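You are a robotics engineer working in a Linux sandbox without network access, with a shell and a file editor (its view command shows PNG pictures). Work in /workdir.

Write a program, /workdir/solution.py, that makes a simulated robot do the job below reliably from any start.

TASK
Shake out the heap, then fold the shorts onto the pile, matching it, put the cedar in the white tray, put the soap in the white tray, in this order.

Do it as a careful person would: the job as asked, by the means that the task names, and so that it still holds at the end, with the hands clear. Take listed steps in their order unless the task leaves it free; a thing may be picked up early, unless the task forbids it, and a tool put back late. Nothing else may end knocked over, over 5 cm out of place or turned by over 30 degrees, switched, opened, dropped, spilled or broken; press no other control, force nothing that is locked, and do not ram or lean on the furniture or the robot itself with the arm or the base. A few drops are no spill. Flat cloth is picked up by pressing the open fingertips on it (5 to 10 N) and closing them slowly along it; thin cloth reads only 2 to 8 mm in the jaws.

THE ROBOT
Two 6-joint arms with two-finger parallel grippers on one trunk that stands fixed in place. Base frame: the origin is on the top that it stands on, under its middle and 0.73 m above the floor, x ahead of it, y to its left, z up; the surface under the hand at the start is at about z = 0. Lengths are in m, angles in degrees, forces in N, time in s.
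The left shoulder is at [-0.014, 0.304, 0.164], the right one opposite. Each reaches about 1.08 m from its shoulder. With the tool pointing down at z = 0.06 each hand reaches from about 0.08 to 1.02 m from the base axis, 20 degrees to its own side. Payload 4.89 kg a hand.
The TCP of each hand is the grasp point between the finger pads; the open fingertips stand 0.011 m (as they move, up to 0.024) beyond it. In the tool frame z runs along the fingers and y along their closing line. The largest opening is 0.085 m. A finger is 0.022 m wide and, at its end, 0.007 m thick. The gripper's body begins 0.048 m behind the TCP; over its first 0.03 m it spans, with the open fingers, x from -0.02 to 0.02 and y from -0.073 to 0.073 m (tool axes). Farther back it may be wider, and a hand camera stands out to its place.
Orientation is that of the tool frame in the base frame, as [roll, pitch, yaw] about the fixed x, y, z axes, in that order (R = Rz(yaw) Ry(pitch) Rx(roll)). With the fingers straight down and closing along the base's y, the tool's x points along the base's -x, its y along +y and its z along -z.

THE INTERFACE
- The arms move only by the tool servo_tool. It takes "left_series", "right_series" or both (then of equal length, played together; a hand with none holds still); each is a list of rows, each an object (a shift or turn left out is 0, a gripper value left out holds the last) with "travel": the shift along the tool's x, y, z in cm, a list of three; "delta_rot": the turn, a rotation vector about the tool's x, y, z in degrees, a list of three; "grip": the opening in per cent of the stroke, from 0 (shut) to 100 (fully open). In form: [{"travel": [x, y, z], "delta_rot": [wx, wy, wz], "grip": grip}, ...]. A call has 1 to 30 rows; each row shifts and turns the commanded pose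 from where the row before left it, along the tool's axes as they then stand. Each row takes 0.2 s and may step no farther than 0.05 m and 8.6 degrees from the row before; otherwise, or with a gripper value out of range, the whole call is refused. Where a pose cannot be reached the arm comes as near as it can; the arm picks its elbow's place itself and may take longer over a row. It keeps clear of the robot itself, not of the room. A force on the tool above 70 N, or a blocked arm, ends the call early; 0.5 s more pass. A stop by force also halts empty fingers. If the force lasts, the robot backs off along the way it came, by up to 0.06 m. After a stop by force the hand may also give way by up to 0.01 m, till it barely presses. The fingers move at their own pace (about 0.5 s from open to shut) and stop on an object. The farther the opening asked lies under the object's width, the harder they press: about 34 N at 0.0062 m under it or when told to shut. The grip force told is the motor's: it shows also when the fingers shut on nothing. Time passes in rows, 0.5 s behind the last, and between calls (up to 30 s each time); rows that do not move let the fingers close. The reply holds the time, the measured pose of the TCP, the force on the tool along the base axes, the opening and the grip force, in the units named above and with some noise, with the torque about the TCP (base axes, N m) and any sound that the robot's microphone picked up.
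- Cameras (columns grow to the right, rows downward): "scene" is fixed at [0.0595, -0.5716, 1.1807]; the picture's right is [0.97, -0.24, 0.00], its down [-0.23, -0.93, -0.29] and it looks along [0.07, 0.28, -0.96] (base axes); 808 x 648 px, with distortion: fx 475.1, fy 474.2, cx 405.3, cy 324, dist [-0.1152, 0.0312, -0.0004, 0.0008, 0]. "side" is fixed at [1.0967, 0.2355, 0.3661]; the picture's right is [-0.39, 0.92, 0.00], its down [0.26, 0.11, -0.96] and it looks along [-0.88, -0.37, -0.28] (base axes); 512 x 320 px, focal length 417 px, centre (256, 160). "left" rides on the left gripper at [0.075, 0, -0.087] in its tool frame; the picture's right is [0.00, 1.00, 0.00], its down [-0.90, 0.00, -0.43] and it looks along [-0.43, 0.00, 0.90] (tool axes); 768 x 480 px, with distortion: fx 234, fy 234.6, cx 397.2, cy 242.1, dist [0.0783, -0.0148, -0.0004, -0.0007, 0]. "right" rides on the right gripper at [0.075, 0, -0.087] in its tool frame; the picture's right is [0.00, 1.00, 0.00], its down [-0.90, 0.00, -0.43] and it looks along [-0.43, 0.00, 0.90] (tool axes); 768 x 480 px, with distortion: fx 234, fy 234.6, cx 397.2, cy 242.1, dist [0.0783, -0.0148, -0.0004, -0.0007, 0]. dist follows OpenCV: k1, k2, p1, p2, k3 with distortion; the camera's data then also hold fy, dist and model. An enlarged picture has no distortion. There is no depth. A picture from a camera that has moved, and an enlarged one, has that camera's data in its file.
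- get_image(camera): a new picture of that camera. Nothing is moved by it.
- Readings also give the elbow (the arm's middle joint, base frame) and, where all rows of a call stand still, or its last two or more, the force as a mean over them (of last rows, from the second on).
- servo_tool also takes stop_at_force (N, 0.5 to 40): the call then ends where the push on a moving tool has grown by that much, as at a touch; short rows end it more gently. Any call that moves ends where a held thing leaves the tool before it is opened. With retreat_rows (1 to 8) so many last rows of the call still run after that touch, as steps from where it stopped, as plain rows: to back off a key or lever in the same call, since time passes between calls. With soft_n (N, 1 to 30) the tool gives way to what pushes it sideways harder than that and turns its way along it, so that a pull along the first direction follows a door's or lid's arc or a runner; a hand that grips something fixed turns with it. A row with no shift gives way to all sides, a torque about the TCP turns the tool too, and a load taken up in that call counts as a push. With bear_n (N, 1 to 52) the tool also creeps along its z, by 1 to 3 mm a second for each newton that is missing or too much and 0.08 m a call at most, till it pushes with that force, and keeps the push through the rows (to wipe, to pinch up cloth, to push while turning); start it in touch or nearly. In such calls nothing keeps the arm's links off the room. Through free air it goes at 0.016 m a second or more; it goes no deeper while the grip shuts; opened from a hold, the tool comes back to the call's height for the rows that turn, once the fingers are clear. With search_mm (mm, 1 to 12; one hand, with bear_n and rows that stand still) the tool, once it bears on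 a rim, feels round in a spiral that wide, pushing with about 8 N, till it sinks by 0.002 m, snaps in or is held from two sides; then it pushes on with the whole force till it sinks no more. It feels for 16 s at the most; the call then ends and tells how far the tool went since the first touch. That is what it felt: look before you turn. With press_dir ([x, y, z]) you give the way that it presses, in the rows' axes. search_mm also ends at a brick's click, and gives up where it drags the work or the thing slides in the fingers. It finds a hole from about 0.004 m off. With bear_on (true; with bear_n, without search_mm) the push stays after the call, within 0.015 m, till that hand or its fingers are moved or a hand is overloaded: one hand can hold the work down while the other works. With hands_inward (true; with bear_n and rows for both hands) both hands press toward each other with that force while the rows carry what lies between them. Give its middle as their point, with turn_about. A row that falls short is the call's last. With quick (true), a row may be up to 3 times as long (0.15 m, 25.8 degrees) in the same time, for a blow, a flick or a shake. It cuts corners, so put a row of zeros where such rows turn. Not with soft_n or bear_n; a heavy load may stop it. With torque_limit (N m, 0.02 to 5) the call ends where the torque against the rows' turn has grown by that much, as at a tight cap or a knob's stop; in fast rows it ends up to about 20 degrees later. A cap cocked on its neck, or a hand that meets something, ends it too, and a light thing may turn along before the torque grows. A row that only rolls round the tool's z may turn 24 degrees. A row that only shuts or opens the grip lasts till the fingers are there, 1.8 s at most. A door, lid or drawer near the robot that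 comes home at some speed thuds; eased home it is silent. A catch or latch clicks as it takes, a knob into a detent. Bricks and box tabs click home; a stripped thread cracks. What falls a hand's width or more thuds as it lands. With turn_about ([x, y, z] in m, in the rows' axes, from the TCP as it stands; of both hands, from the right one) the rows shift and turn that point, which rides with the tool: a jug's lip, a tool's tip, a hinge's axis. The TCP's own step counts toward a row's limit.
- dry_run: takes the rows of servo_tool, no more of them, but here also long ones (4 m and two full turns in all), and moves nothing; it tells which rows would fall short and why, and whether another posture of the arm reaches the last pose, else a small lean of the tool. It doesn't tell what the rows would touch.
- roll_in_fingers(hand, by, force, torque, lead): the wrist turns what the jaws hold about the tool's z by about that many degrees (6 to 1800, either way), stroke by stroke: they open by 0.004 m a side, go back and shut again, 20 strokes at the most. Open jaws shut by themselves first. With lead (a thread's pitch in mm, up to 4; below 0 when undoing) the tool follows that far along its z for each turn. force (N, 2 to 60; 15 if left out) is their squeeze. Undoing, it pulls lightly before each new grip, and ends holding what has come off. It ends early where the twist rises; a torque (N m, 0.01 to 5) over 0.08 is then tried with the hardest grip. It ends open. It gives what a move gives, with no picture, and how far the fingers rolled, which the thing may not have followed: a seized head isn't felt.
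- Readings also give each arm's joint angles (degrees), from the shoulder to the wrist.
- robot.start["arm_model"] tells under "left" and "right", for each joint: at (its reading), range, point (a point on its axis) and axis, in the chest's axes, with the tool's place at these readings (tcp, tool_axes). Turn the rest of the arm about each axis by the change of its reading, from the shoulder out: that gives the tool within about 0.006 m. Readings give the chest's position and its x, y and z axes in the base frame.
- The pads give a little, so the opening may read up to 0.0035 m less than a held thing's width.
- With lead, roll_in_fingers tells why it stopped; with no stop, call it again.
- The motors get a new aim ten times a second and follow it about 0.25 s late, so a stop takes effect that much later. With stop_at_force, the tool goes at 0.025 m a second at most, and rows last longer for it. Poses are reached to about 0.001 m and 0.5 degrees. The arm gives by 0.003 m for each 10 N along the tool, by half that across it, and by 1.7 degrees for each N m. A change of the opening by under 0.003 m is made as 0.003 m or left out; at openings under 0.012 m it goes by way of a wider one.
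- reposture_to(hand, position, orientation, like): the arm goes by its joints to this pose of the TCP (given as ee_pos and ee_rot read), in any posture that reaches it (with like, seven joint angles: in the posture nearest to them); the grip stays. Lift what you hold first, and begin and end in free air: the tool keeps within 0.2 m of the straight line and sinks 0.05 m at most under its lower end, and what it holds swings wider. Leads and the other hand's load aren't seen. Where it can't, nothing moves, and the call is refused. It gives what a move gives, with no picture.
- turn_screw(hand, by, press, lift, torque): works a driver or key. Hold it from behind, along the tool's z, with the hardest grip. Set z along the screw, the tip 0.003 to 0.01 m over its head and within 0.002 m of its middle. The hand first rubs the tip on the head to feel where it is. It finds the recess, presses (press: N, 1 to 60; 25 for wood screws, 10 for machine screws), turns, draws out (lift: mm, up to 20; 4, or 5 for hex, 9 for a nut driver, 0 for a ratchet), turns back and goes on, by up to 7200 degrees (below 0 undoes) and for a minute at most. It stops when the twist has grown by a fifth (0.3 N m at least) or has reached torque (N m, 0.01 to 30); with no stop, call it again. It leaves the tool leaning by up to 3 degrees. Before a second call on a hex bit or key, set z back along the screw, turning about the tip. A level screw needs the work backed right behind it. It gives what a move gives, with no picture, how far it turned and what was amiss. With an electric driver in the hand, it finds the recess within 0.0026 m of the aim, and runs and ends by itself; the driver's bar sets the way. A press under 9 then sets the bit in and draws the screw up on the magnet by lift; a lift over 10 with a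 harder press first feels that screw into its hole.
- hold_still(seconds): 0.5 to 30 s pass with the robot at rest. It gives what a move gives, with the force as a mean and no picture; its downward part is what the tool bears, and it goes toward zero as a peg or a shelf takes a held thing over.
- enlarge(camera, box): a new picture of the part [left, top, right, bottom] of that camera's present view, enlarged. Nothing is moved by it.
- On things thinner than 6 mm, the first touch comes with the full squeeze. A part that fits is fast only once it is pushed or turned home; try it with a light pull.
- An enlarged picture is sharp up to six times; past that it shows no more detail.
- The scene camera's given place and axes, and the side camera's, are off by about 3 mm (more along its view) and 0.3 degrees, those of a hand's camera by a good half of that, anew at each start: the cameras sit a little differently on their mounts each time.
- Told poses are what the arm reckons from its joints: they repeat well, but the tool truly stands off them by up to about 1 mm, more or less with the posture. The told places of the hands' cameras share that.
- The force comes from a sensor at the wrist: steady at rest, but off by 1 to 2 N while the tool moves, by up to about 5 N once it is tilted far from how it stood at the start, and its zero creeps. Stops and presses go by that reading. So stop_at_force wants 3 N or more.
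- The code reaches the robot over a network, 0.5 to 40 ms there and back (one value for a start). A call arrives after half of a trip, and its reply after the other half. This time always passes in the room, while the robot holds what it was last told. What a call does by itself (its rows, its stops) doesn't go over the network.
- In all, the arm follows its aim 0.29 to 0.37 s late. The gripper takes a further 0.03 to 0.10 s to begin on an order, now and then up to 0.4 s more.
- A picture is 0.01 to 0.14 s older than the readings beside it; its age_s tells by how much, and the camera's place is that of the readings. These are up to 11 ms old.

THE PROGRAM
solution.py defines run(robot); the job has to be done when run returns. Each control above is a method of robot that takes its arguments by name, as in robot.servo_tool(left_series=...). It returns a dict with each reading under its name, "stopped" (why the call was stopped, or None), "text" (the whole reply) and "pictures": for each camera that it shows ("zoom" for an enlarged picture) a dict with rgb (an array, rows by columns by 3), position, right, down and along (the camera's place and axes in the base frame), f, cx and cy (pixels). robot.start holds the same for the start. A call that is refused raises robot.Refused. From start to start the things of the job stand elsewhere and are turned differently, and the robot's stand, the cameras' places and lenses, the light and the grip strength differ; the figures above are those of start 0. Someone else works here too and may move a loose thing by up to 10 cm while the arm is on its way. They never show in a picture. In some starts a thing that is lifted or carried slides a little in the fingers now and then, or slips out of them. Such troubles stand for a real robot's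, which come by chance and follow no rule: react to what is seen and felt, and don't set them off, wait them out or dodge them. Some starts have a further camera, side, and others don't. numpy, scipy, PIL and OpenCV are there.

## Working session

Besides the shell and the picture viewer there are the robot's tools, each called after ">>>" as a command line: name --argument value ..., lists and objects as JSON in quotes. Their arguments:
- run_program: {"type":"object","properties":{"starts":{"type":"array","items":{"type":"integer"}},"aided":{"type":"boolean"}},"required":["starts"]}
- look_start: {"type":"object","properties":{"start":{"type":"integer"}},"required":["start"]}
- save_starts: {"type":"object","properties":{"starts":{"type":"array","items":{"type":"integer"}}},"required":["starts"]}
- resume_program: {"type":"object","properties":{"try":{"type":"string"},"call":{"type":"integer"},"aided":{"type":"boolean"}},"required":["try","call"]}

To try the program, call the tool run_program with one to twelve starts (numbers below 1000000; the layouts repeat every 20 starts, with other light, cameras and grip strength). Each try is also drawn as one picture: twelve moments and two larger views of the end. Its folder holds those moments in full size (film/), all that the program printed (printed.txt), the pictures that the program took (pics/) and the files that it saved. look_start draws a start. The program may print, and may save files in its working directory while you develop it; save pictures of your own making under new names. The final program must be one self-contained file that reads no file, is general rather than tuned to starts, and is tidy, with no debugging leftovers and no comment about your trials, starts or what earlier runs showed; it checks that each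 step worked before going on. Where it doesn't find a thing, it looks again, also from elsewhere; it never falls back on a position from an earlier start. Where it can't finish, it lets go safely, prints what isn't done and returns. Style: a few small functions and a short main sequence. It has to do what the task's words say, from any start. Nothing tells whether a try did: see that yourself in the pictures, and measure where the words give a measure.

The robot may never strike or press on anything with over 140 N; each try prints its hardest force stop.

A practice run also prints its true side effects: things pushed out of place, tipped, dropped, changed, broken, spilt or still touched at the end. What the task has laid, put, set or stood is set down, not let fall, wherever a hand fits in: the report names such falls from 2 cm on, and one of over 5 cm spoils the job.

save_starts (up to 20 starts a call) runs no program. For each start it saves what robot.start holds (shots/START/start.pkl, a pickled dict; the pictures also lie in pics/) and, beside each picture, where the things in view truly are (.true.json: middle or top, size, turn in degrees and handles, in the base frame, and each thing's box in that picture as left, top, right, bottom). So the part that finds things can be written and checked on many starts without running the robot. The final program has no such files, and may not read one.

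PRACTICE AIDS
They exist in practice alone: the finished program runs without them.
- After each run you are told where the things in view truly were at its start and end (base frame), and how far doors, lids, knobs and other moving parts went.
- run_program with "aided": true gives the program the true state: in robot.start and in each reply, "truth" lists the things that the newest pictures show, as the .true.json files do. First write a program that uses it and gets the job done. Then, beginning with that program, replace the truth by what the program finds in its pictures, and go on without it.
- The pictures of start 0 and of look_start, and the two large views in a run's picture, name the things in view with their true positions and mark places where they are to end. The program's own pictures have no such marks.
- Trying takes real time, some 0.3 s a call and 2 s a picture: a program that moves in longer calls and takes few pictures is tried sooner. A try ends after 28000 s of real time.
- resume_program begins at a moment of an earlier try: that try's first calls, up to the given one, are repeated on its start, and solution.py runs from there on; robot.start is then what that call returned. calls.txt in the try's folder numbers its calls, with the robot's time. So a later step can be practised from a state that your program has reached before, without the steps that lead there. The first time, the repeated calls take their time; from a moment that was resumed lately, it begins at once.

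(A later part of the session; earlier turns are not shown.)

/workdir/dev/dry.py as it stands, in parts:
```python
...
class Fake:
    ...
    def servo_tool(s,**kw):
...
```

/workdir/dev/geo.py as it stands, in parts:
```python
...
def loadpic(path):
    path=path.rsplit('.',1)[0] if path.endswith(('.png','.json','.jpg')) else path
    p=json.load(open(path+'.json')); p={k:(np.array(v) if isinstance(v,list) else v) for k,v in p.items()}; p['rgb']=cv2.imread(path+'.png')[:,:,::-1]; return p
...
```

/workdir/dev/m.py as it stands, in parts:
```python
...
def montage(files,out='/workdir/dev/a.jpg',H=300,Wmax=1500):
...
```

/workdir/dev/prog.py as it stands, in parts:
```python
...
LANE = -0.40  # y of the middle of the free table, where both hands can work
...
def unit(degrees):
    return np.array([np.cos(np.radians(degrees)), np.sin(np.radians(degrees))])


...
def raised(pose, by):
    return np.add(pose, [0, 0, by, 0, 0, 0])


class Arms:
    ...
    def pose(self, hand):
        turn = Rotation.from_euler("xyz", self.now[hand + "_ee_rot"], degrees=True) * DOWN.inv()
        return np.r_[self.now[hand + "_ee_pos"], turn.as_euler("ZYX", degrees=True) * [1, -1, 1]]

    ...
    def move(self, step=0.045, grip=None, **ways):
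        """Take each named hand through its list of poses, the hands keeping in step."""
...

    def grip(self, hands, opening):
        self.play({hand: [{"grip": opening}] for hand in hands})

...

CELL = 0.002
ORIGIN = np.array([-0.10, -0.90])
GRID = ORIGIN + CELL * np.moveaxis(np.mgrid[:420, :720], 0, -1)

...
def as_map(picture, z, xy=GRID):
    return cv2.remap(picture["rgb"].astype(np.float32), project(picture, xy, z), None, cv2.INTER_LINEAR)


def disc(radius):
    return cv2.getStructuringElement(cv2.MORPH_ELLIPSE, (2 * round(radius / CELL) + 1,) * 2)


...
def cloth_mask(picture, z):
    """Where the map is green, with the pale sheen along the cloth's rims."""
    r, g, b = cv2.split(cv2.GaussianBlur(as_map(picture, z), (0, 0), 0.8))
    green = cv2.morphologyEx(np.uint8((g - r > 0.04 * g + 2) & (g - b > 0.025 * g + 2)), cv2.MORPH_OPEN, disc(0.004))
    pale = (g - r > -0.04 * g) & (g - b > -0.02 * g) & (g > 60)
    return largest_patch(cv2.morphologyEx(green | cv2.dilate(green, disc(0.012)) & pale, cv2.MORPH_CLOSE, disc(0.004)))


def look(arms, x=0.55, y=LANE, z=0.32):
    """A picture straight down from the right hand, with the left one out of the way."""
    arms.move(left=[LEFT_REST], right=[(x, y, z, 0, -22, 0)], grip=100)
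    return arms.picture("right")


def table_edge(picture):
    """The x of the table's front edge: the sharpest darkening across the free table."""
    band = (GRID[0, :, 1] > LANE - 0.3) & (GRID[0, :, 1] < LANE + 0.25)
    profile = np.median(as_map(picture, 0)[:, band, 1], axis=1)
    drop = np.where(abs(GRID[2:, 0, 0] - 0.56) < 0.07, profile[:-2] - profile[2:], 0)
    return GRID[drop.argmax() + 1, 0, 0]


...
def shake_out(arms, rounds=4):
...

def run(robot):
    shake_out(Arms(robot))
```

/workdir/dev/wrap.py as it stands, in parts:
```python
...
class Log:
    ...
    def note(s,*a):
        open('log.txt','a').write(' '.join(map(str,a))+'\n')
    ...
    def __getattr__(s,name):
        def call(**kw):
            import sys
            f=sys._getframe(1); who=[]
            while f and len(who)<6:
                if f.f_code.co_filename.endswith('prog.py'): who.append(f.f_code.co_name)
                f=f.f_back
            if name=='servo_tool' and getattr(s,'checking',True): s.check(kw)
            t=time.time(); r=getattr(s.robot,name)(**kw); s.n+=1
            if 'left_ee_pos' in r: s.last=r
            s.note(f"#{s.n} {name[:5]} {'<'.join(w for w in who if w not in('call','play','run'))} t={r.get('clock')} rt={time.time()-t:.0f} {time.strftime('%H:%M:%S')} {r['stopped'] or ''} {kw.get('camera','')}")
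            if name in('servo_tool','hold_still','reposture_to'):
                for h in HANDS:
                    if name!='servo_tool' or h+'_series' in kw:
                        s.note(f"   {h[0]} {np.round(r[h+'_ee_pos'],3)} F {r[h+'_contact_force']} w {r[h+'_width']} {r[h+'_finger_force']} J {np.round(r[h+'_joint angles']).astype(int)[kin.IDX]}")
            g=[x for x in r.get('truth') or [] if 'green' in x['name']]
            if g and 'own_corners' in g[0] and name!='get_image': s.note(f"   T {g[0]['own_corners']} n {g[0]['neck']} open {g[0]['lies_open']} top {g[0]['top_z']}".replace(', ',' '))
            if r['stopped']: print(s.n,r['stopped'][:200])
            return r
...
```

View /workdir/dev/a.jpg

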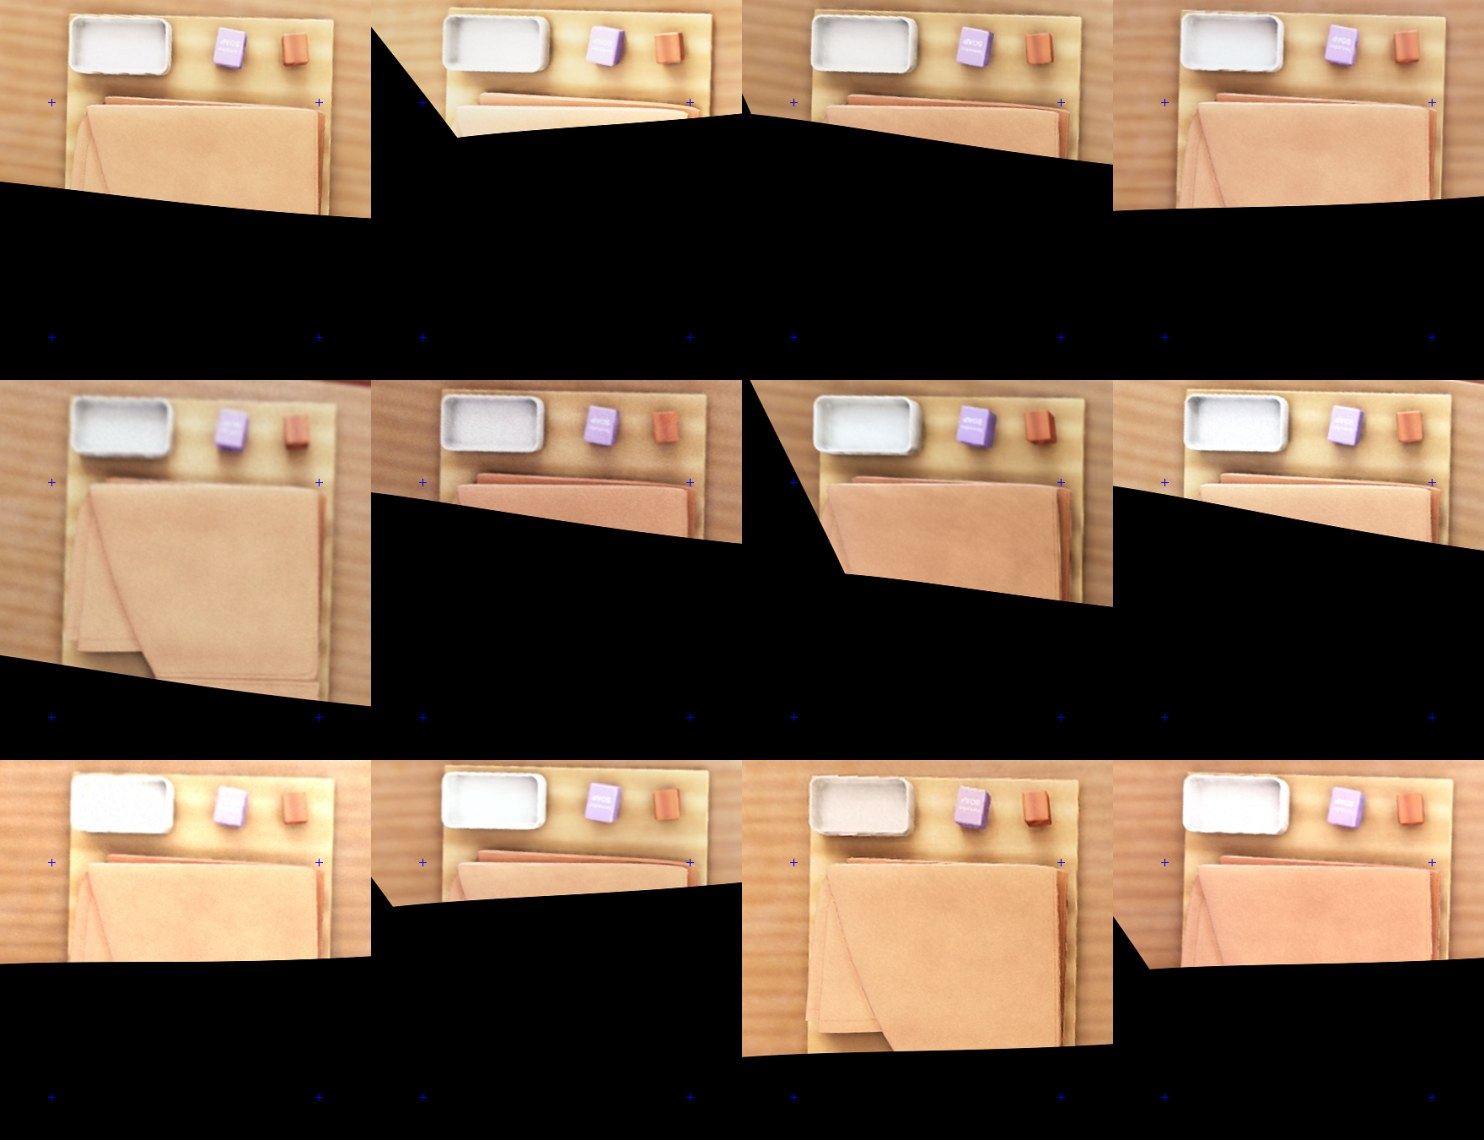

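```bash
cd /workdir/dev; python3 - <<'E'
s=open('prog.py').read()
s=s.replace('''    def grip(self, hands, opening):''','''    def touch_down(self, hand, depth):
        """Lower a hand that points down until it meets something."""
        self.now = self.robot.servo_tool(**{hand + "_series": [{"travel": [0, 0, 10 * depth]}] * 10}, stop_at_force=4)

    def grip(self, hands, opening):''')
s=s.replace('''def run(robot):
    shake_out(Arms(robot))''','''# ---------------------------------------------------------------- cedar and soap

LOOKS = {  # colour test, height of the top, least and greatest footprint in square cm
    "cedar": (lambda r, g, b: (g < 0.68 * r) & (b < 0.65 * r), 0.032, 5, 18),
    "soap": (lambda r, g, b: (r + b > 2.12 * g) & (b > 0.85 * r), 0.028, 5, 24),
    "tray": (lambda r, g, b: (b > 0.76 * r) & (abs(r + b - 2 * g) < 0.1 * g) & (g > 110), 0.026, 60, 100),
}


def footprint(picture, name):
    """The middle of a thing and the heading of its sides nearest to x, or None if it is not in view."""
    test, top, least, most = LOOKS[name]
    mask = np.ones(GRID.shape[:2], np.uint8) & (GRID[..., 0] < 0.56)
    for z in (0.008, top):
        mask &= cv2.morphologyEx(np.uint8(test(*cv2.split(as_map(picture, z)))), cv2.MORPH_CLOSE, disc(0.004))
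    mask = cv2.morphologyEx(mask, cv2.MORPH_OPEN, disc(0.006))
    best = None
    for outline in cv2.findContours(mask, cv2.RETR_EXTERNAL, cv2.CHAIN_APPROX_NONE)[0]:
        middle, size, angle = cv2.minAreaRect(np.float32(GRID[outline[:, 0, 1], outline[:, 0, 0]] * 100))
        if least < size[0] * size[1] < most and max(size) < 2.4 * min(size):
            print(name, np.round(middle, 1), np.round(size, 1), round((angle + 45) % 90 - 45))
            best = np.array(middle) / 100, (angle + 45) % 90 - 45
    return best


def stow(arms, name, offset):
    arms.move(left=[(0.52, 0.11, 0.25, 0, -15, 0)], grip=70)
    picture = arms.picture("left")
    (spot, yaw), (tray, tray_yaw) = footprint(picture, name), footprint(picture, "tray")
    for _ in range(4):
        arms.move(left=[(*spot, 0.09, yaw, 0, 0)])
        old, (spot, yaw) = spot, footprint(arms.picture("left"), name)
        if np.linalg.norm(spot - old) < 0.006:
            break
    arms.move(left=[(*spot, 0.06, yaw, 0, 0)])
    arms.touch_down("left", 0.05)
    arms.move(left=[raised(arms.pose("left"), 0.011)])
    arms.grip(["left"], 0)
    width, z = arms.width("left"), arms.pose("left")[2]
    place = tray + offset * unit(tray_yaw + 90)
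    arms.move(left=[(*spot, z + 0.035, yaw, 0, 0), (*place, z + 0.035, tray_yaw, 0, 0)])
    arms.picture("left")
    arms.touch_down("left", 0.045)
    arms.grip(["left"], (width + 0.009) / 0.00085)
    arms.move(left=[raised(arms.pose("left"), 0.06)])


def run(robot):
    arms = Arms(robot)
    look(arms)
    arms.move(left=[(0.44, 0.13, 0.27, 0, -35, 0)])
    arms.picture("left")
    stow(arms, "cedar", 0.026)
    stow(arms, "soap", -0.024)
    arms.move(left=[(0.52, 0.11, 0.25, 0, -15, 0)], grip=70)
    arms.picture("left")''')
s=s.replace('''def look(arms, x=0.55, y=LANE, z=0.32):''','''def look(arms, x=0.58, y=LANE, z=0.33):''').replace("right=[(x, y, z, 0, -22, 0)]","right=[(x, y, z, 0, -30, 0)]")
open('prog.py','w').write(s)
E
cat > t4.py <<'E'
import prog,geo,json,numpy as np
for n in range(20):
    p=geo.loadpic(f'/workdir/shots/{n}/pics/000_left')
    T={x['name']:x for x in json.load(open(f'/workdir/shots/{n}/pics/000_left.true.json'))['things']}
    print('--',n,[(k,T[k]['centre'][:2],T[k]['yaw']-90) for k in('cedar','soap','white tray') if k in T])
    for k in prog.LOOKS: prog.footprint(p,k)
E
python3 t4.py
```

```text
-- 0 [('cedar', [0.481, -0.028], 10.0), ('soap', [0.476, 0.052], -5.0), ('white tray', [0.467, 0.186], 4.0)]
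soap [47.2  5. ] [4.  3.2] 0
tray [46.6 18.5] [ 7.  11.8] 4
-- 1 [('cedar', [0.458, -0.009], -1.0), ('soap', [0.469, 0.07], -16.0), ('white tray', [0.486, 0.204], -7.0)]
tray [48.5 20.6] [11.6  7.2] -7
-- 2 [('cedar', [0.488, 0.013], 11.0), ('soap', [0.48, 0.093], -4.0), ('white tray', [0.468, 0.227], 5.0)]
cedar [48.3  1.1] [3.  3.4] 0
soap [47.7  9.3] [3.  4.2] 0
tray [46.5 22.9] [ 6.9 11.8] 5
-- 3 [('cedar', [0.466, -0.027], 1.0), ('soap', [0.472, 0.053], -14.0), ('white tray', [0.483, 0.188], -5.0)]
cedar [46.3 -2.4] [2.8 3.8] 0
cedar [42.4 18. ] [4.8 2.4] 0
soap [47.3  5.4] [3.3 4.2] -14
tray [48.5 18.9] [11.9  6.9] -4
-- 4 [('cedar', [0.488, -0.019], 11.0), ('soap', [0.481, 0.061], -4.0), ('white tray', [0.468, 0.195], 5.0)]
soap [47.9  5.8] [3.3 4. ] -6
tray [46.8 19.1] [ 6.8 12.2] 6
-- 5 [('cedar', [0.491, 0.022], 12.0), ('soap', [0.483, 0.102], -3.0), ('white tray', [0.469, 0.236], 6.0)]
cedar [48.8  2.1] [4.  3.2] 14
soap [48.2 10. ] [3.2 4.4] 0
tray [46.8 23.5] [ 6.9 11.7] 6
-- 6 [('cedar', [0.486, 0.066], 11.0), ('soap', [0.479, 0.146], -4.0)]
cedar [48.5  6.5] [3.6 2.8] 11
soap [48.1 14.5] [3.  4.2] 0
tray [46.8 28.1] [ 6.8 11.5] 5
-- 7 [('cedar', [0.495, 0.019], 14.0), ('soap', [0.484, 0.098], -1.0), ('white tray', [0.466, 0.232], 8.0)]
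cedar [49.2  1.5] [3.5 2.9] 11
soap [48.2  9.5] [3. 4.] 0
tray [46.5 23. ] [ 7.  11.7] 8
-- 8 [('cedar', [0.467, -0.05], 3.0), ('soap', [0.471, 0.03], -12.0), ('white tray', [0.479, 0.164], -3.0)]
tray [47.9 16.2] [11.8  6.9] -3
-- 9 [('cedar', [0.464, 0.042], 0.0), ('soap', [0.472, 0.121], -15.0), ('white tray', [0.487, 0.256], -6.0)]
cedar [46.3  4. ] [2.8 3.4] 0
soap [47.3 11.9] [3.2 4.3] -14
tray [48.8 25.4] [11.7  6.9] -6
-- 10 [('cedar', [0.466, 0.025], 2.0), ('soap', [0.471, 0.105], -13.0), ('white tray', [0.48, 0.24], -4.0)]
cedar [46.1  2.4] [2.8 3.8] 0
cedar [ 20.3 -22.6] [4.1 2. ] -27
cedar [ 19.5 -29.1] [2.9 4.3] 22
soap [47.2 10.6] [2.9 3.9] -11
tray [48.3 24.3] [11.2  6.6] -4
-- 11 [('cedar', [0.466, 0.012], 2.0), ('soap', [0.472, 0.091], -13.0), ('white tray', [0.483, 0.226], -4.0)]
cedar [46.1  1. ] [3.8 2.8] 0
cedar [41.8 21.1] [4.8 2.3] -8
soap [47.  9.] [3.2 4.3] -13
tray [48.2 22.6] [11.8  6.9] -4
-- 12 [('cedar', [0.498, 0.062], 13.0), ('soap', [0.488, 0.142], -2.0), ('white tray', [0.471, 0.276], 7.0)]
cedar [48.6  5.9] [3.  2.7] 8
tray [46.8 27.7] [ 6.7 11.6] 7
-- 13 [('cedar', [0.466, 0.002], 3.0), ('soap', [0.47, 0.082], -12.0), ('white tray', [0.477, 0.217], -3.0)]
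soap [47.1  8.4] [3.2 4.2] -11
tray [47.9 22.1] [11.8  6.9] -3
-- 14 [('cedar', [0.464, -0.006], 0.0), ('soap', [0.472, 0.074], -15.0), ('white tray', [0.486, 0.208], -6.0)]
cedar [ 45.5 -44.1] [5.8 2.6] -6
cedar [45.9 -0.9] [3.  4.2] 0
cedar [ 40.  -27.7] [1.7 3.3] 27
cedar [37.8 37.7] [4.7 3.8] -29
cedar [19.7 22.7] [2.6 4.5] 8
soap [47.3  7. ] [3.1 4. ] -14
tray [48.7 20.5] [11.6  6.5] -5
-- 15 [('cedar', [0.483, 0.063], 12.0), ('soap', [0.475, 0.142], -3.0), ('white tray', [0.462, 0.277], 6.0)]
tray [46.3 28. ] [ 6.7 11.9] 5
-- 16 [('cedar', [0.462, -0.012], 1.0), ('soap', [0.469, 0.068], -14.0), ('white tray', [0.481, 0.202], -5.0)]
cedar [45.9 -1.1] [3.8 3. ] 0
soap [47.   6.9] [3.1 4. ] -14
tray [48.5 20.4] [11.7  7. ] -6
-- 17 [('cedar', [0.457, -0.007], -3.0), ('soap', [0.47, 0.072], -18.0), ('white tray', [0.49, 0.205], -9.0)]
-- 18 [('cedar', [0.463, 0.009], -2.0), ('soap', [0.474, 0.088], -17.0), ('white tray', [0.493, 0.222], -8.0)]
cedar [45.9  0.8] [3.8 2.8] 0
cedar [23.5 -0.1] [2.6 3.7] 20
cedar [19.  -0.4] [4.8 3.6] 0
soap [47.5  8.7] [3. 4.] -18
tray [49.5 22.2] [11.4  6.5] -8
-- 19 [('cedar', [0.489, 0.047], 14.0), ('soap', [0.478, 0.126], -1.0)]
cedar [48.5  4.4] [2.8 3.4] 0
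cedar [ 26.2 -21.5] [2.6 4.4] 0
soap [47.9 12.7] [3.  3.8] 0
tray [46.1 26.1] [ 6.6 11.8] 9
```

```bash
cd /workdir/dev; cat > t5.py <<'E'
import prog,geo,json,numpy as np,cv2
from prog import *
np.set_printoptions(precision=2,suppress=True,linewidth=200)
for n in range(20):
    p=geo.loadpic(f'/workdir/shots/{n}/pics/000_left')
    T={x['name']:x for x in json.load(open(f'/workdir/shots/{n}/pics/000_scene.true.json'))['things']}
    T.update({x['name']:x for x in json.load(open(f'/workdir/shots/{n}/pics/000_left.true.json'))['things']})
    def col(xy,z,r=0.008):
        g=np.array(xy)+np.moveaxis(np.mgrid[-r:r:9j,-r:r:9j],0,-1)
        return np.median(as_map(p,z,g).reshape(-1,3),0).astype(int)
    c=np.array(T['cedar']['centre'][:2]); s=np.array(T['soap']['centre'][:2]); d=(s-c)/0.08; f=np.array([d[1],-d[0]])
    print(n,'table',col(c-0.11*d,0,0.02),'board',col((c+s)/2,0.008),'cedar',col(c,0.032),'soap',col(s+0.014*f,0.028,0.004),'tray',col(s+0.134*d,0.012),'pile',col(s-0.1*f,0.034))
E
python3 t5.py
```

```text
0 table [222 181 135] board [239 219 170] cedar [233 161 120] soap [236 220 242] tray [242 240 241] pile [233 189 142]
1 table [230 189 140] board [245 228 183] cedar [241 163 119] soap [242 232 245] tray [240 239 238] pile [0 0 0]
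2 table [209 169 130] board [226 199 149] cedar [215 133  97] soap [222 201 235] tray [237 234 232] pile [219 168 127]
3 table [200 153 118] board [227 197 152] cedar [222 144 112] soap [224 203 240] tray [236 237 239] pile [228 179 140]
4 table [202 163 130] board [225 208 169] cedar [217 153 126] soap [221 205 232] tray [228 231 231] pile [220 180 142]
5 table [192 146 112] board [210 172 130] cedar [205 119  89] soap [212 188 230] tray [225 222 224] pile [210 154 120]
6 table [185 146 109] board [212 180 130] cedar [205 122  90] soap [210 188 243] tray [236 241 244] pile [213 159 117]
7 table [220 178 138] board [242 215 165] cedar [231 145 107] soap [242 229 253] tray [250 251 253] pile [237 193 155]
8 table [251 205 163] board [254 243 189] cedar [254 183 143] soap [254 251 254] tray [254 254 254] pile [254 214 165]
9 table [220 179 141] board [234 203 153] cedar [232 150 110] soap [236 218 252] tray [251 254 254] pile [232 184 143]
10 table [212 161 117] board [238 204 149] cedar [233 152 111] soap [236 205 221] tray [249 235 225] pile [237 182 131]
11 table [239 188 147] board [254 215 164] cedar [251 159 119] soap [253 224 253] tray [254 254 254] pile [251 186 144]
12 table [238 192 146] board [254 231 174] cedar [250 164 118] soap [254 239 251] tray [254 254 254] pile [254 208 156]
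13 table [211 166 126] board [230 205 157] cedar [226 154 115] soap [227 209 234] tray [234 231 233] pile [225 188 146]
14 table [215 156 120] board [233 187 140] cedar [232 141 107] soap [233 196 235] tray [243 233 229] pile [235 170 128]
15 table [251 204 165] board [254 233 181] cedar [254 174 137] soap [254 248 254] tray [254 254 254] pile [254 208 164]
16 table [230 181 133] board [252 219 157] cedar [246 158 115] soap [252 228 253] tray [254 254 254] pile [249 192 140]
17 table [215 183 157] board [239 226 195] cedar [234 174 149] soap [237 232 251] tray [245 248 252] pile [241 216 189]
18 table [217 166 128] board [235 196 143] cedar [230 145 107] soap [233 204 240] tray [246 238 237] pile [226 160 113]
19 table [210 168 132] board [227 200 151] cedar [220 144 111] soap [223 203 242] tray [235 238 240] pile [221 167 125]
```

```bash
cd /workdir/dev; python3 - <<'E'
s=open('prog.py').read()
a=s.index('LOOKS = {'); b=s.index('def stow(')
s=s[:a]+'''THINGS = {  # the mix of red, green and blue that makes it stand out; width, length, height of its top
    "cedar": ((1, -1, 0), 0.030, 0.036, 0.032),
    "soap": ((0, 0, 1), 0.034, 0.044, 0.028),
    "tray": ((0, 0, 1), 0.068, 0.120, 0.026),
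}


def footprint(picture, name):
    """The middle of a thing and the heading of its sides nearest to x, or None if it is not in view.

    Maps at its foot and its top overlap in its footprint; that keeps its size over many thresholds.
    """
    mix, width, length, top = THINGS[name]
    tone = np.minimum(*[cv2.GaussianBlur(as_map(picture, z) @ np.float32(mix), (0, 0), 1.2) for z in (0.008, top)])
    fits = []
    for level in range(20, 255, 3):
        mask = cv2.morphologyEx(np.uint8((tone > level) & (GRID[..., 0] < 0.57)), cv2.MORPH_OPEN, disc(0.002))
        for outline in cv2.findContours(mask, cv2.RETR_LIST, cv2.CHAIN_APPROX_SIMPLE)[0]:
            (column, row), sides, angle = cv2.minAreaRect(outline)
            if (np.allclose(np.sort(sides) * CELL, [width, length], rtol=0.05, atol=0.008)
                    and -cv2.contourArea(outline, oriented=True) > 0.8 * np.prod(sides)):
                fits.append([*ORIGIN + CELL * np.array([row, column]), (45 - angle) % 90 - 45])
    if fits:
        fits = np.array(fits)
        near = np.linalg.norm(fits[:, None, :2] - fits[:, :2], axis=-1) < 0.008
        same = fits[near[near.sum(1).argmax()]]
        print(name, len(same), len(fits) - len(same), np.median(same, 0).round(3))
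        if len(same) >= 4:
            return np.median(same[:, :2], 0), np.median(same[:, 2])


'''+s[b:]
s=s.replace('''CELL = 0.002
ORIGIN = np.array([-0.10, -0.90])
GRID = ORIGIN + CELL * np.moveaxis(np.mgrid[:420, :720], 0, -1)''','''CELL = 0.001
ORIGIN = np.array([0.0, -0.86])
GRID = (ORIGIN + CELL * np.moveaxis(np.mgrid[:660, :1360], 0, -1)).astype(np.float32)''')
s=s.replace("as_map(picture, z), (0, 0), 0.8)","as_map(picture, z), (0, 0), 1.6)")
s=s.replace("drop = np.where(abs(GRID[2:, 0, 0] - 0.56) < 0.07, profile[:-2] - profile[2:], 0)\n    return GRID[drop.argmax() + 1, 0, 0]","drop = np.where(abs(GRID[4:, 0, 0] - 0.56) < 0.07, profile[:-4] - profile[4:], 0)\n    return GRID[drop.argmax() + 2, 0, 0]")
open('prog.py','w').write(s)
E
time python3 t4.py
```

```text
-- 0 [('cedar', [0.481, -0.028], 10.0), ('soap', [0.476, 0.052], -5.0), ('white tray', [0.467, 0.186], 4.0)]Traceback (most recent call last):
  File "/workdir/dev/t4.py", line 6, in <module>
    for k in prog.LOOKS: prog.footprint(p,k)
             ^^^^^^^^^^
AttributeError: module 'prog' has no attribute 'LOOKS'

real	0m0.530s
user	0m0.471s
sys	0m0.076s
```

```bash
cd /workdir/dev; sed -i 's/LOOKS/THINGS/' t4.py; time python3 t4.py
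```

```text
-- 0 [('cedar', [0.481, -0.028], 10.0), ('soap', [0.476, 0.052], -5.0), ('white tray', [0.467, 0.186], 4.0)]
cedar 5 0 [ 0.477 -0.029  9.866]
soap 29 0 [ 0.475  0.051 -4.574]
tray 22 0 [0.467 0.186 3.814]
-- 1 [('cedar', [0.458, -0.009], -1.0), ('soap', [0.469, 0.07], -16.0), ('white tray', [0.486, 0.204], -7.0)]
cedar 6 0 [ 0.453 -0.01   0.   ]
soap 10 0 [  0.467   0.074 -18.181]
tray 19 0 [ 0.482  0.207 -7.539]
-- 2 [('cedar', [0.488, 0.013], 11.0), ('soap', [0.48, 0.093], -4.0), ('white tray', [0.468, 0.227], 5.0)]
cedar 12 1 [ 0.485  0.013 10.305]
soap 21 0 [ 0.478  0.095 -2.291]
tray 30 0 [0.465 0.23  5.409]
-- 3 [('cedar', [0.466, -0.027], 1.0), ('soap', [0.472, 0.053], -14.0), ('white tray', [0.483, 0.188], -5.0)]
cedar 8 0 [ 0.466 -0.026  0.   ]
soap 30 0 [  0.475   0.054 -14.036]
tray 18 0 [ 0.485  0.189 -4.316]
-- 4 [('cedar', [0.488, -0.019], 11.0), ('soap', [0.481, 0.061], -4.0), ('white tray', [0.468, 0.195], 5.0)]
cedar 8 6 [0.342 0.481 0.   ]
soap 13 0 [ 0.483  0.06  -3.18 ]
tray 9 0 [0.469 0.193 5.194]
-- 5 [('cedar', [0.491, 0.022], 12.0), ('soap', [0.483, 0.102], -3.0), ('white tray', [0.469, 0.236], 6.0)]
cedar 12 0 [ 0.49   0.021 11.31 ]
soap 33 0 [ 0.483  0.101 -3.18 ]
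tray 26 0 [0.468 0.235 5.711]
-- 6 [('cedar', [0.486, 0.066], 11.0), ('soap', [0.479, 0.146], -4.0)]
cedar 11 0 [ 0.488  0.066 11.31 ]
soap 4 0 [ 0.482  0.15  -2.732]
tray 30 0 [0.469 0.282 5.44 ]
-- 7 [('cedar', [0.495, 0.019], 14.0), ('soap', [0.484, 0.098], -1.0), ('white tray', [0.466, 0.232], 8.0)]
cedar 12 0 [ 0.494  0.016 13.118]
soap 24 0 [0.484 0.097 0.   ]
tray 28 0 [0.466 0.23  7.645]
-- 8 [('cedar', [0.467, -0.05], 3.0), ('soap', [0.471, 0.03], -12.0), ('white tray', [0.479, 0.164], -3.0)]
cedar 1 0 [ 0.464 -0.05   0.   ]
soap 22 0 [  0.472   0.028 -11.889]
tray 27 0 [ 0.48   0.162 -3.18 ]
-- 9 [('cedar', [0.464, 0.042], 0.0), ('soap', [0.472, 0.121], -15.0), ('white tray', [0.487, 0.256], -6.0)]
cedar 10 0 [0.464 0.04  0.   ]
soap 31 0 [  0.473   0.12  -15.255]
tray 33 0 [ 0.488  0.254 -6.116]
-- 10 [('cedar', [0.466, 0.025], 2.0), ('soap', [0.471, 0.105], -13.0), ('white tray', [0.48, 0.24], -4.0)]
cedar 7 0 [0.466 0.025 0.   ]
soap 11 0 [  0.475   0.108 -12.995]
tray 17 0 [ 0.483  0.243 -3.945]
-- 11 [('cedar', [0.466, 0.012], 2.0), ('soap', [0.472, 0.091], -13.0), ('white tray', [0.483, 0.226], -4.0)]
cedar 7 0 [0.464 0.01  0.   ]
soap 28 0 [  0.471   0.091 -14.036]
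tray 29 0 [ 0.482  0.226 -4.399]
-- 12 [('cedar', [0.498, 0.062], 13.0), ('soap', [0.488, 0.142], -2.0), ('white tray', [0.471, 0.276], 7.0)]
cedar 6 0 [ 0.492  0.061 11.31 ]
soap 8 0 [ 0.485  0.146 -2.133]
tray 25 0 [0.468 0.278 6.953]
-- 13 [('cedar', [0.466, 0.002], 3.0), ('soap', [0.47, 0.082], -12.0), ('white tray', [0.477, 0.217], -3.0)]
cedar 5 0 [0.467 0.004 0.   ]
soap 25 0 [  0.473   0.085 -11.768]
tray 24 0 [ 0.479  0.221 -2.993]
-- 14 [('cedar', [0.464, -0.006], 0.0), ('soap', [0.472, 0.074], -15.0), ('white tray', [0.486, 0.208], -6.0)]
cedar 8 0 [ 0.464 -0.009  0.   ]
soap 27 0 [  0.475   0.07  -14.744]
tray 22 0 [ 0.487  0.204 -5.254]
-- 15 [('cedar', [0.483, 0.063], 12.0), ('soap', [0.475, 0.142], -3.0), ('white tray', [0.462, 0.277], 6.0)]
cedar 1 0 [0.48  0.062 7.765]
soap 17 0 [ 0.478  0.144 -3.013]
tray 31 0 [0.464 0.28  6.044]
-- 16 [('cedar', [0.462, -0.012], 1.0), ('soap', [0.469, 0.068], -14.0), ('white tray', [0.481, 0.202], -5.0)]
cedar 8 0 [ 0.463 -0.011  0.   ]
soap 24 0 [  0.473   0.07  -14.036]
tray 19 0 [ 0.486  0.204 -5.194]
-- 17 [('cedar', [0.457, -0.007], -3.0), ('soap', [0.47, 0.072], -18.0), ('white tray', [0.49, 0.205], -9.0)]
cedar 6 0 [ 0.456 -0.007  0.   ]
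soap 6 0 [  0.472   0.076 -17.65 ]
tray 15 0 [ 0.493  0.207 -8.746]
-- 18 [('cedar', [0.463, 0.009], -2.0), ('soap', [0.474, 0.088], -17.0), ('white tray', [0.493, 0.222], -8.0)]
cedar 8 0 [ 0.462  0.008 -1.301]
soap 16 0 [  0.478   0.09  -17.894]
tray 15 0 [ 0.495  0.222 -7.651]
-- 19 [('cedar', [0.489, 0.047], 14.0), ('soap', [0.478, 0.126], -1.0)]
cedar 7 7 [ 0.488  0.046 11.31 ]
soap 17 0 [0.481 0.129 0.   ]
tray 21 0 [0.461 0.261 8.471]
real	0m15.718s
user	0m11.729s
sys	0m2.958s
```

```bash
cd /workdir/dev; cat > t6.py <<'E'
import prog,geo,json,numpy as np,cv2,m
from prog import *
out=[]
for n in (8,15,0,13,4,19):
    p=geo.loadpic(f'/workdir/shots/{n}/pics/000_left')
    sl=np.s_[400:560,780:980] if n not in(4,19) else np.s_[200:560,910:1360]
    out.append(as_map(p,0.02)[sl][::-1,::-1,::-1].astype(np.uint8))
    for mix,o in(((1,-1,0),0),((0.5,-1,0),100),((0.4,-1,0.3),70)):
        tone=np.minimum(*[cv2.GaussianBlur(as_map(p,z)@np.float32(mix),(0,0),1.2) for z in(0.008,0.032)])+o
        out.append(cv2.applyColorMap(np.clip(tone[sl][::-1,::-1]*2,0,255).astype(np.uint8),cv2.COLORMAP_TURBO))
m.montage(out,H=270,Wmax=1400)
E
python3 t6.py
```

```text
(no output)
```

View /workdir/dev/a.jpg

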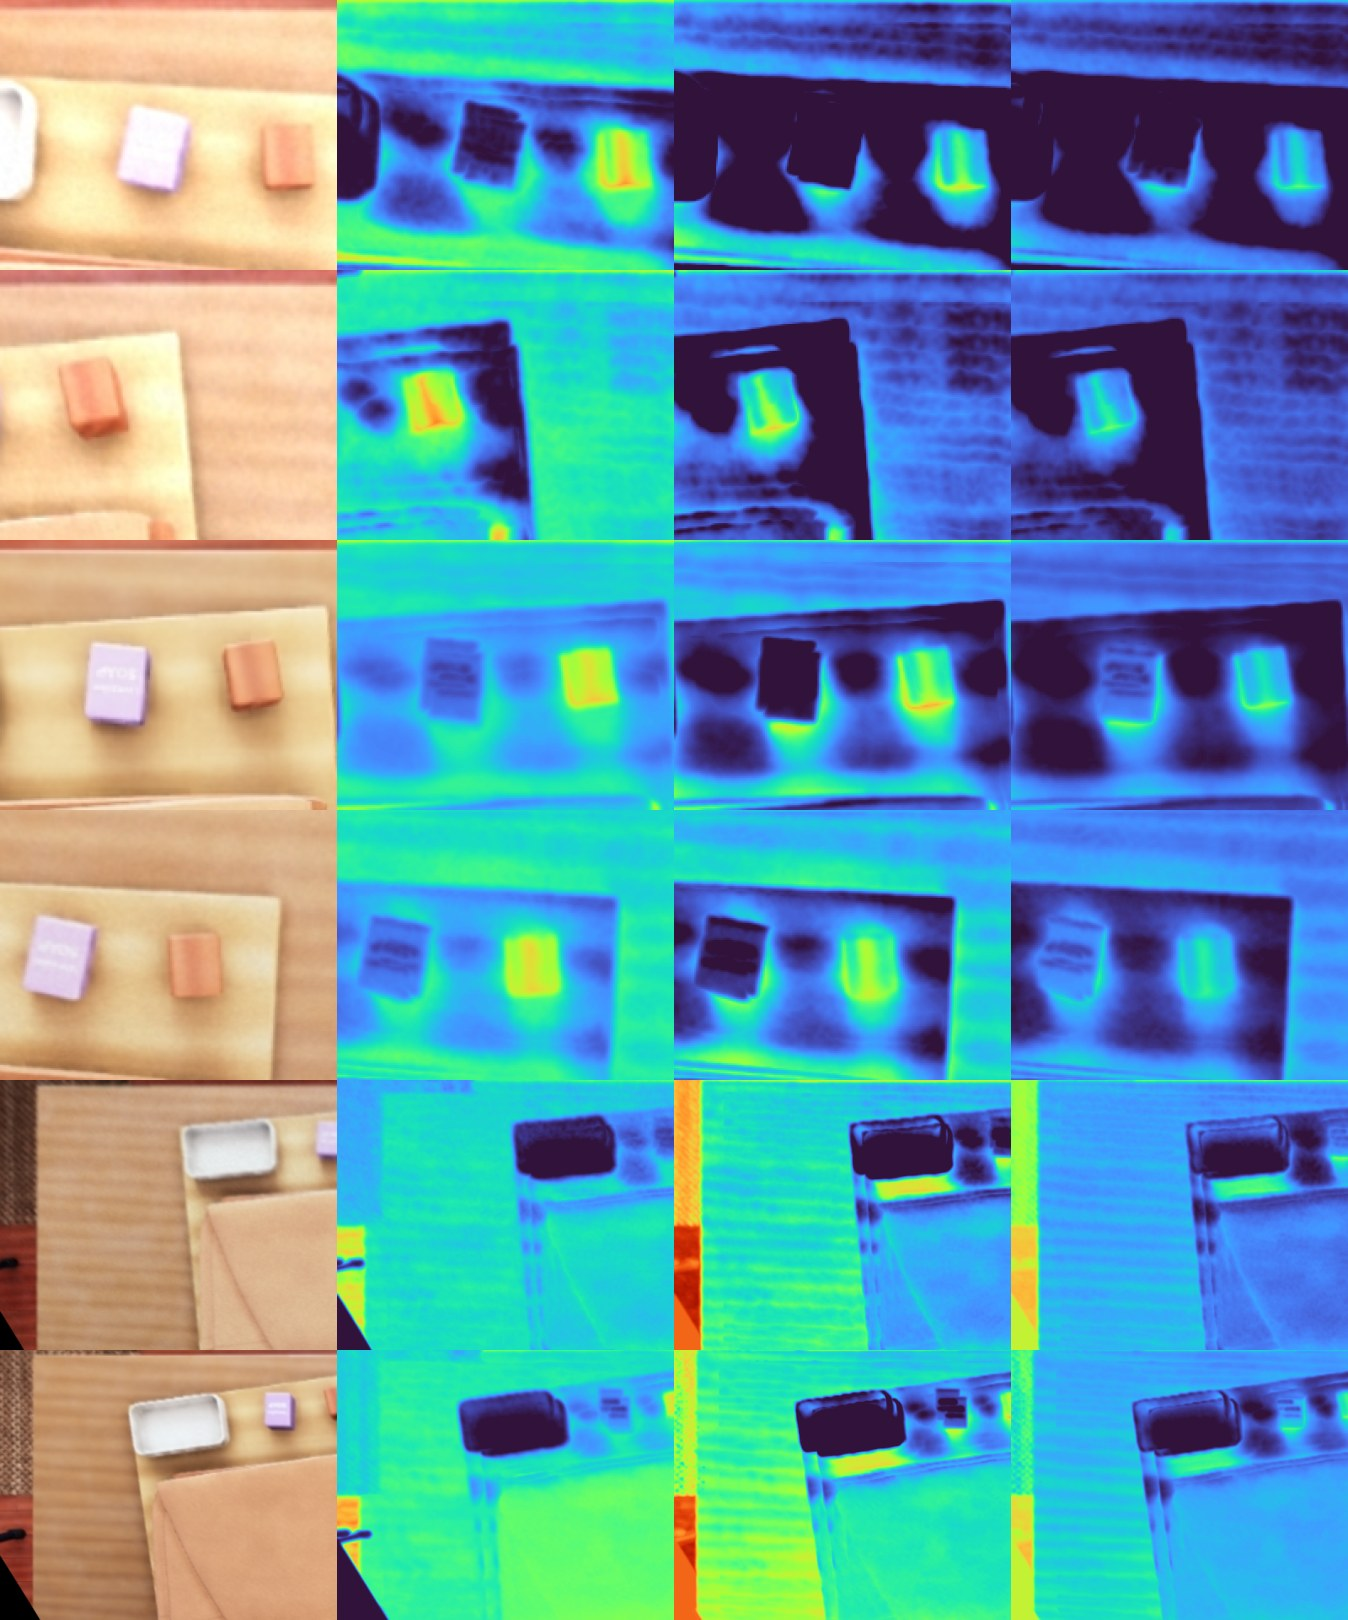

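```bash
cd /workdir/dev; python3 - <<'E'
s=open('prog.py').read()
a=s.index('THINGS = {'); b=s.index('def footprint(')
s=s[:a]+'''THINGS = {  # the tone in which it stands out; its width, its length and the height of its top
    "cedar": (lambda r, g, b: 255 * (r - g) / np.maximum(r - b, 90), 0.030, 0.036, 0.032),
    "soap": (lambda r, g, b: b, 0.034, 0.044, 0.028),
    "tray": (lambda r, g, b: b, 0.068, 0.120, 0.026),
}


'''+s[b:]
s=s.replace('''    mix, width, length, top = THINGS[name]
    tone = np.minimum(*[cv2.GaussianBlur(as_map(picture, z) @ np.float32(mix), (0, 0), 1.2) for z in (0.008, top)])
''','''    tone_of, width, length, top = THINGS[name]
    tone = np.minimum(*[tone_of(*cv2.split(cv2.GaussianBlur(as_map(picture, z), (0, 0), 1.2))) for z in (0.008, top)])
''')
s=s.replace("np.uint8((tone > level) & (GRID[..., 0] < 0.57))","np.uint8(tone > level)")
s=s.replace('''            if (np.allclose(np.sort(sides) * CELL, [width, length], rtol=0.05, atol=0.008)
''','''            x, y = ORIGIN + CELL * np.array([row, column])
            if (x < 0.57 and y < 0.42 and np.allclose(np.sort(sides) * CELL, [width, length], rtol=0.05, atol=0.008)
''').replace("fits.append([*ORIGIN + CELL * np.array([row, column]), ","fits.append([x, y, ")
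open('prog.py','w').write(s)
E
time python3 t4.py | grep -v '^soap\|^tray' | cut -c1-60 | paste - -
```

```text
-- 0 [('cedar', [0.481, -0.028], 10.0), ('soap', [0.476, 0.0	cedar 7 0 [ 0.477 -0.029 10.305]
-- 1 [('cedar', [0.458, -0.009], -1.0), ('soap', [0.469, 0.0	cedar 6 0 [ 0.452 -0.011  0.   ]
-- 2 [('cedar', [0.488, 0.013], 11.0), ('soap', [0.48, 0.093	cedar 14 0 [ 0.485  0.012 10.462]
-- 3 [('cedar', [0.466, -0.027], 1.0), ('soap', [0.472, 0.05	cedar 9 0 [ 0.466 -0.025  0.   ]
-- 4 [('cedar', [0.488, -0.019], 11.0), ('soap', [0.481, 0.0	cedar 17 0 [ 0.485 -0.02  11.31 ]
-- 5 [('cedar', [0.491, 0.022], 12.0), ('soap', [0.483, 0.10	cedar 14 0 [ 0.49   0.021 10.753]
-- 6 [('cedar', [0.486, 0.066], 11.0), ('soap', [0.479, 0.14	cedar 16 0 [ 0.488  0.065 11.31 ]
-- 7 [('cedar', [0.495, 0.019], 14.0), ('soap', [0.484, 0.09	cedar 13 0 [ 0.494  0.016 14.036]
-- 8 [('cedar', [0.467, -0.05], 3.0), ('soap', [0.471, 0.03]	cedar 2 0 [ 0.464 -0.051  0.   ]
-- 9 [('cedar', [0.464, 0.042], 0.0), ('soap', [0.472, 0.121	cedar 10 0 [0.464 0.04  0.   ]
-- 10 [('cedar', [0.466, 0.025], 2.0), ('soap', [0.471, 0.10	cedar 8 0 [0.464 0.024 0.   ]
-- 11 [('cedar', [0.466, 0.012], 2.0), ('soap', [0.472, 0.09	cedar 7 0 [0.462 0.01  0.   ]
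-- 12 [('cedar', [0.498, 0.062], 13.0), ('soap', [0.488, 0.1	cedar 6 0 [ 0.49   0.06  11.539]
-- 13 [('cedar', [0.466, 0.002], 3.0), ('soap', [0.47, 0.082	cedar 7 0 [0.467 0.004 0.   ]
-- 14 [('cedar', [0.464, -0.006], 0.0), ('soap', [0.472, 0.0	cedar 9 0 [ 0.464 -0.009  0.   ]
-- 15 [('cedar', [0.483, 0.063], 12.0), ('soap', [0.475, 0.1	cedar 2 0 [0.48  0.062 9.72 ]
-- 16 [('cedar', [0.462, -0.012], 1.0), ('soap', [0.469, 0.0	cedar 8 0 [ 0.461 -0.011  0.   ]
-- 17 [('cedar', [0.457, -0.007], -3.0), ('soap', [0.47, 0.0	cedar 15 0 [ 0.456 -0.007  0.   ]
-- 18 [('cedar', [0.463, 0.009], -2.0), ('soap', [0.474, 0.0	cedar 9 0 [0.461 0.008 0.   ]
-- 19 [('cedar', [0.489, 0.047], 14.0), ('soap', [0.478, 0.1	cedar 10 0 [ 0.488  0.046 11.31 ]
real	0m16.047s
user	0m13.093s
sys	0m2.904s
```

```bash
cd /workdir/dev; sed -i 's/for level in range(20, 255, 3)/for level in range(60, 255, 2)/; s/if len(same) >= 4:/if len(same) >= 2:/' prog.py
python3 - <<'E'
s=open('/workdir/dev/wrap.py').read()
s=s.replace("            if r['stopped']: print(","""            if name=='get_image' and r.get('truth'):
                import json; json.dump(r['truth'],open(f'truth_{s.n:03d}.json','w'))
                s.note('   O',[(x['name'][:5],x['centre'],x.get('yaw'),x.get('tilt')) for x in r['truth'] if x['name'] in('cedar','soap','white tray')])
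            if r['stopped']: print(""")
open('/workdir/dev/wrap.py','w').write(s)
E
```

```text
(no output)
```

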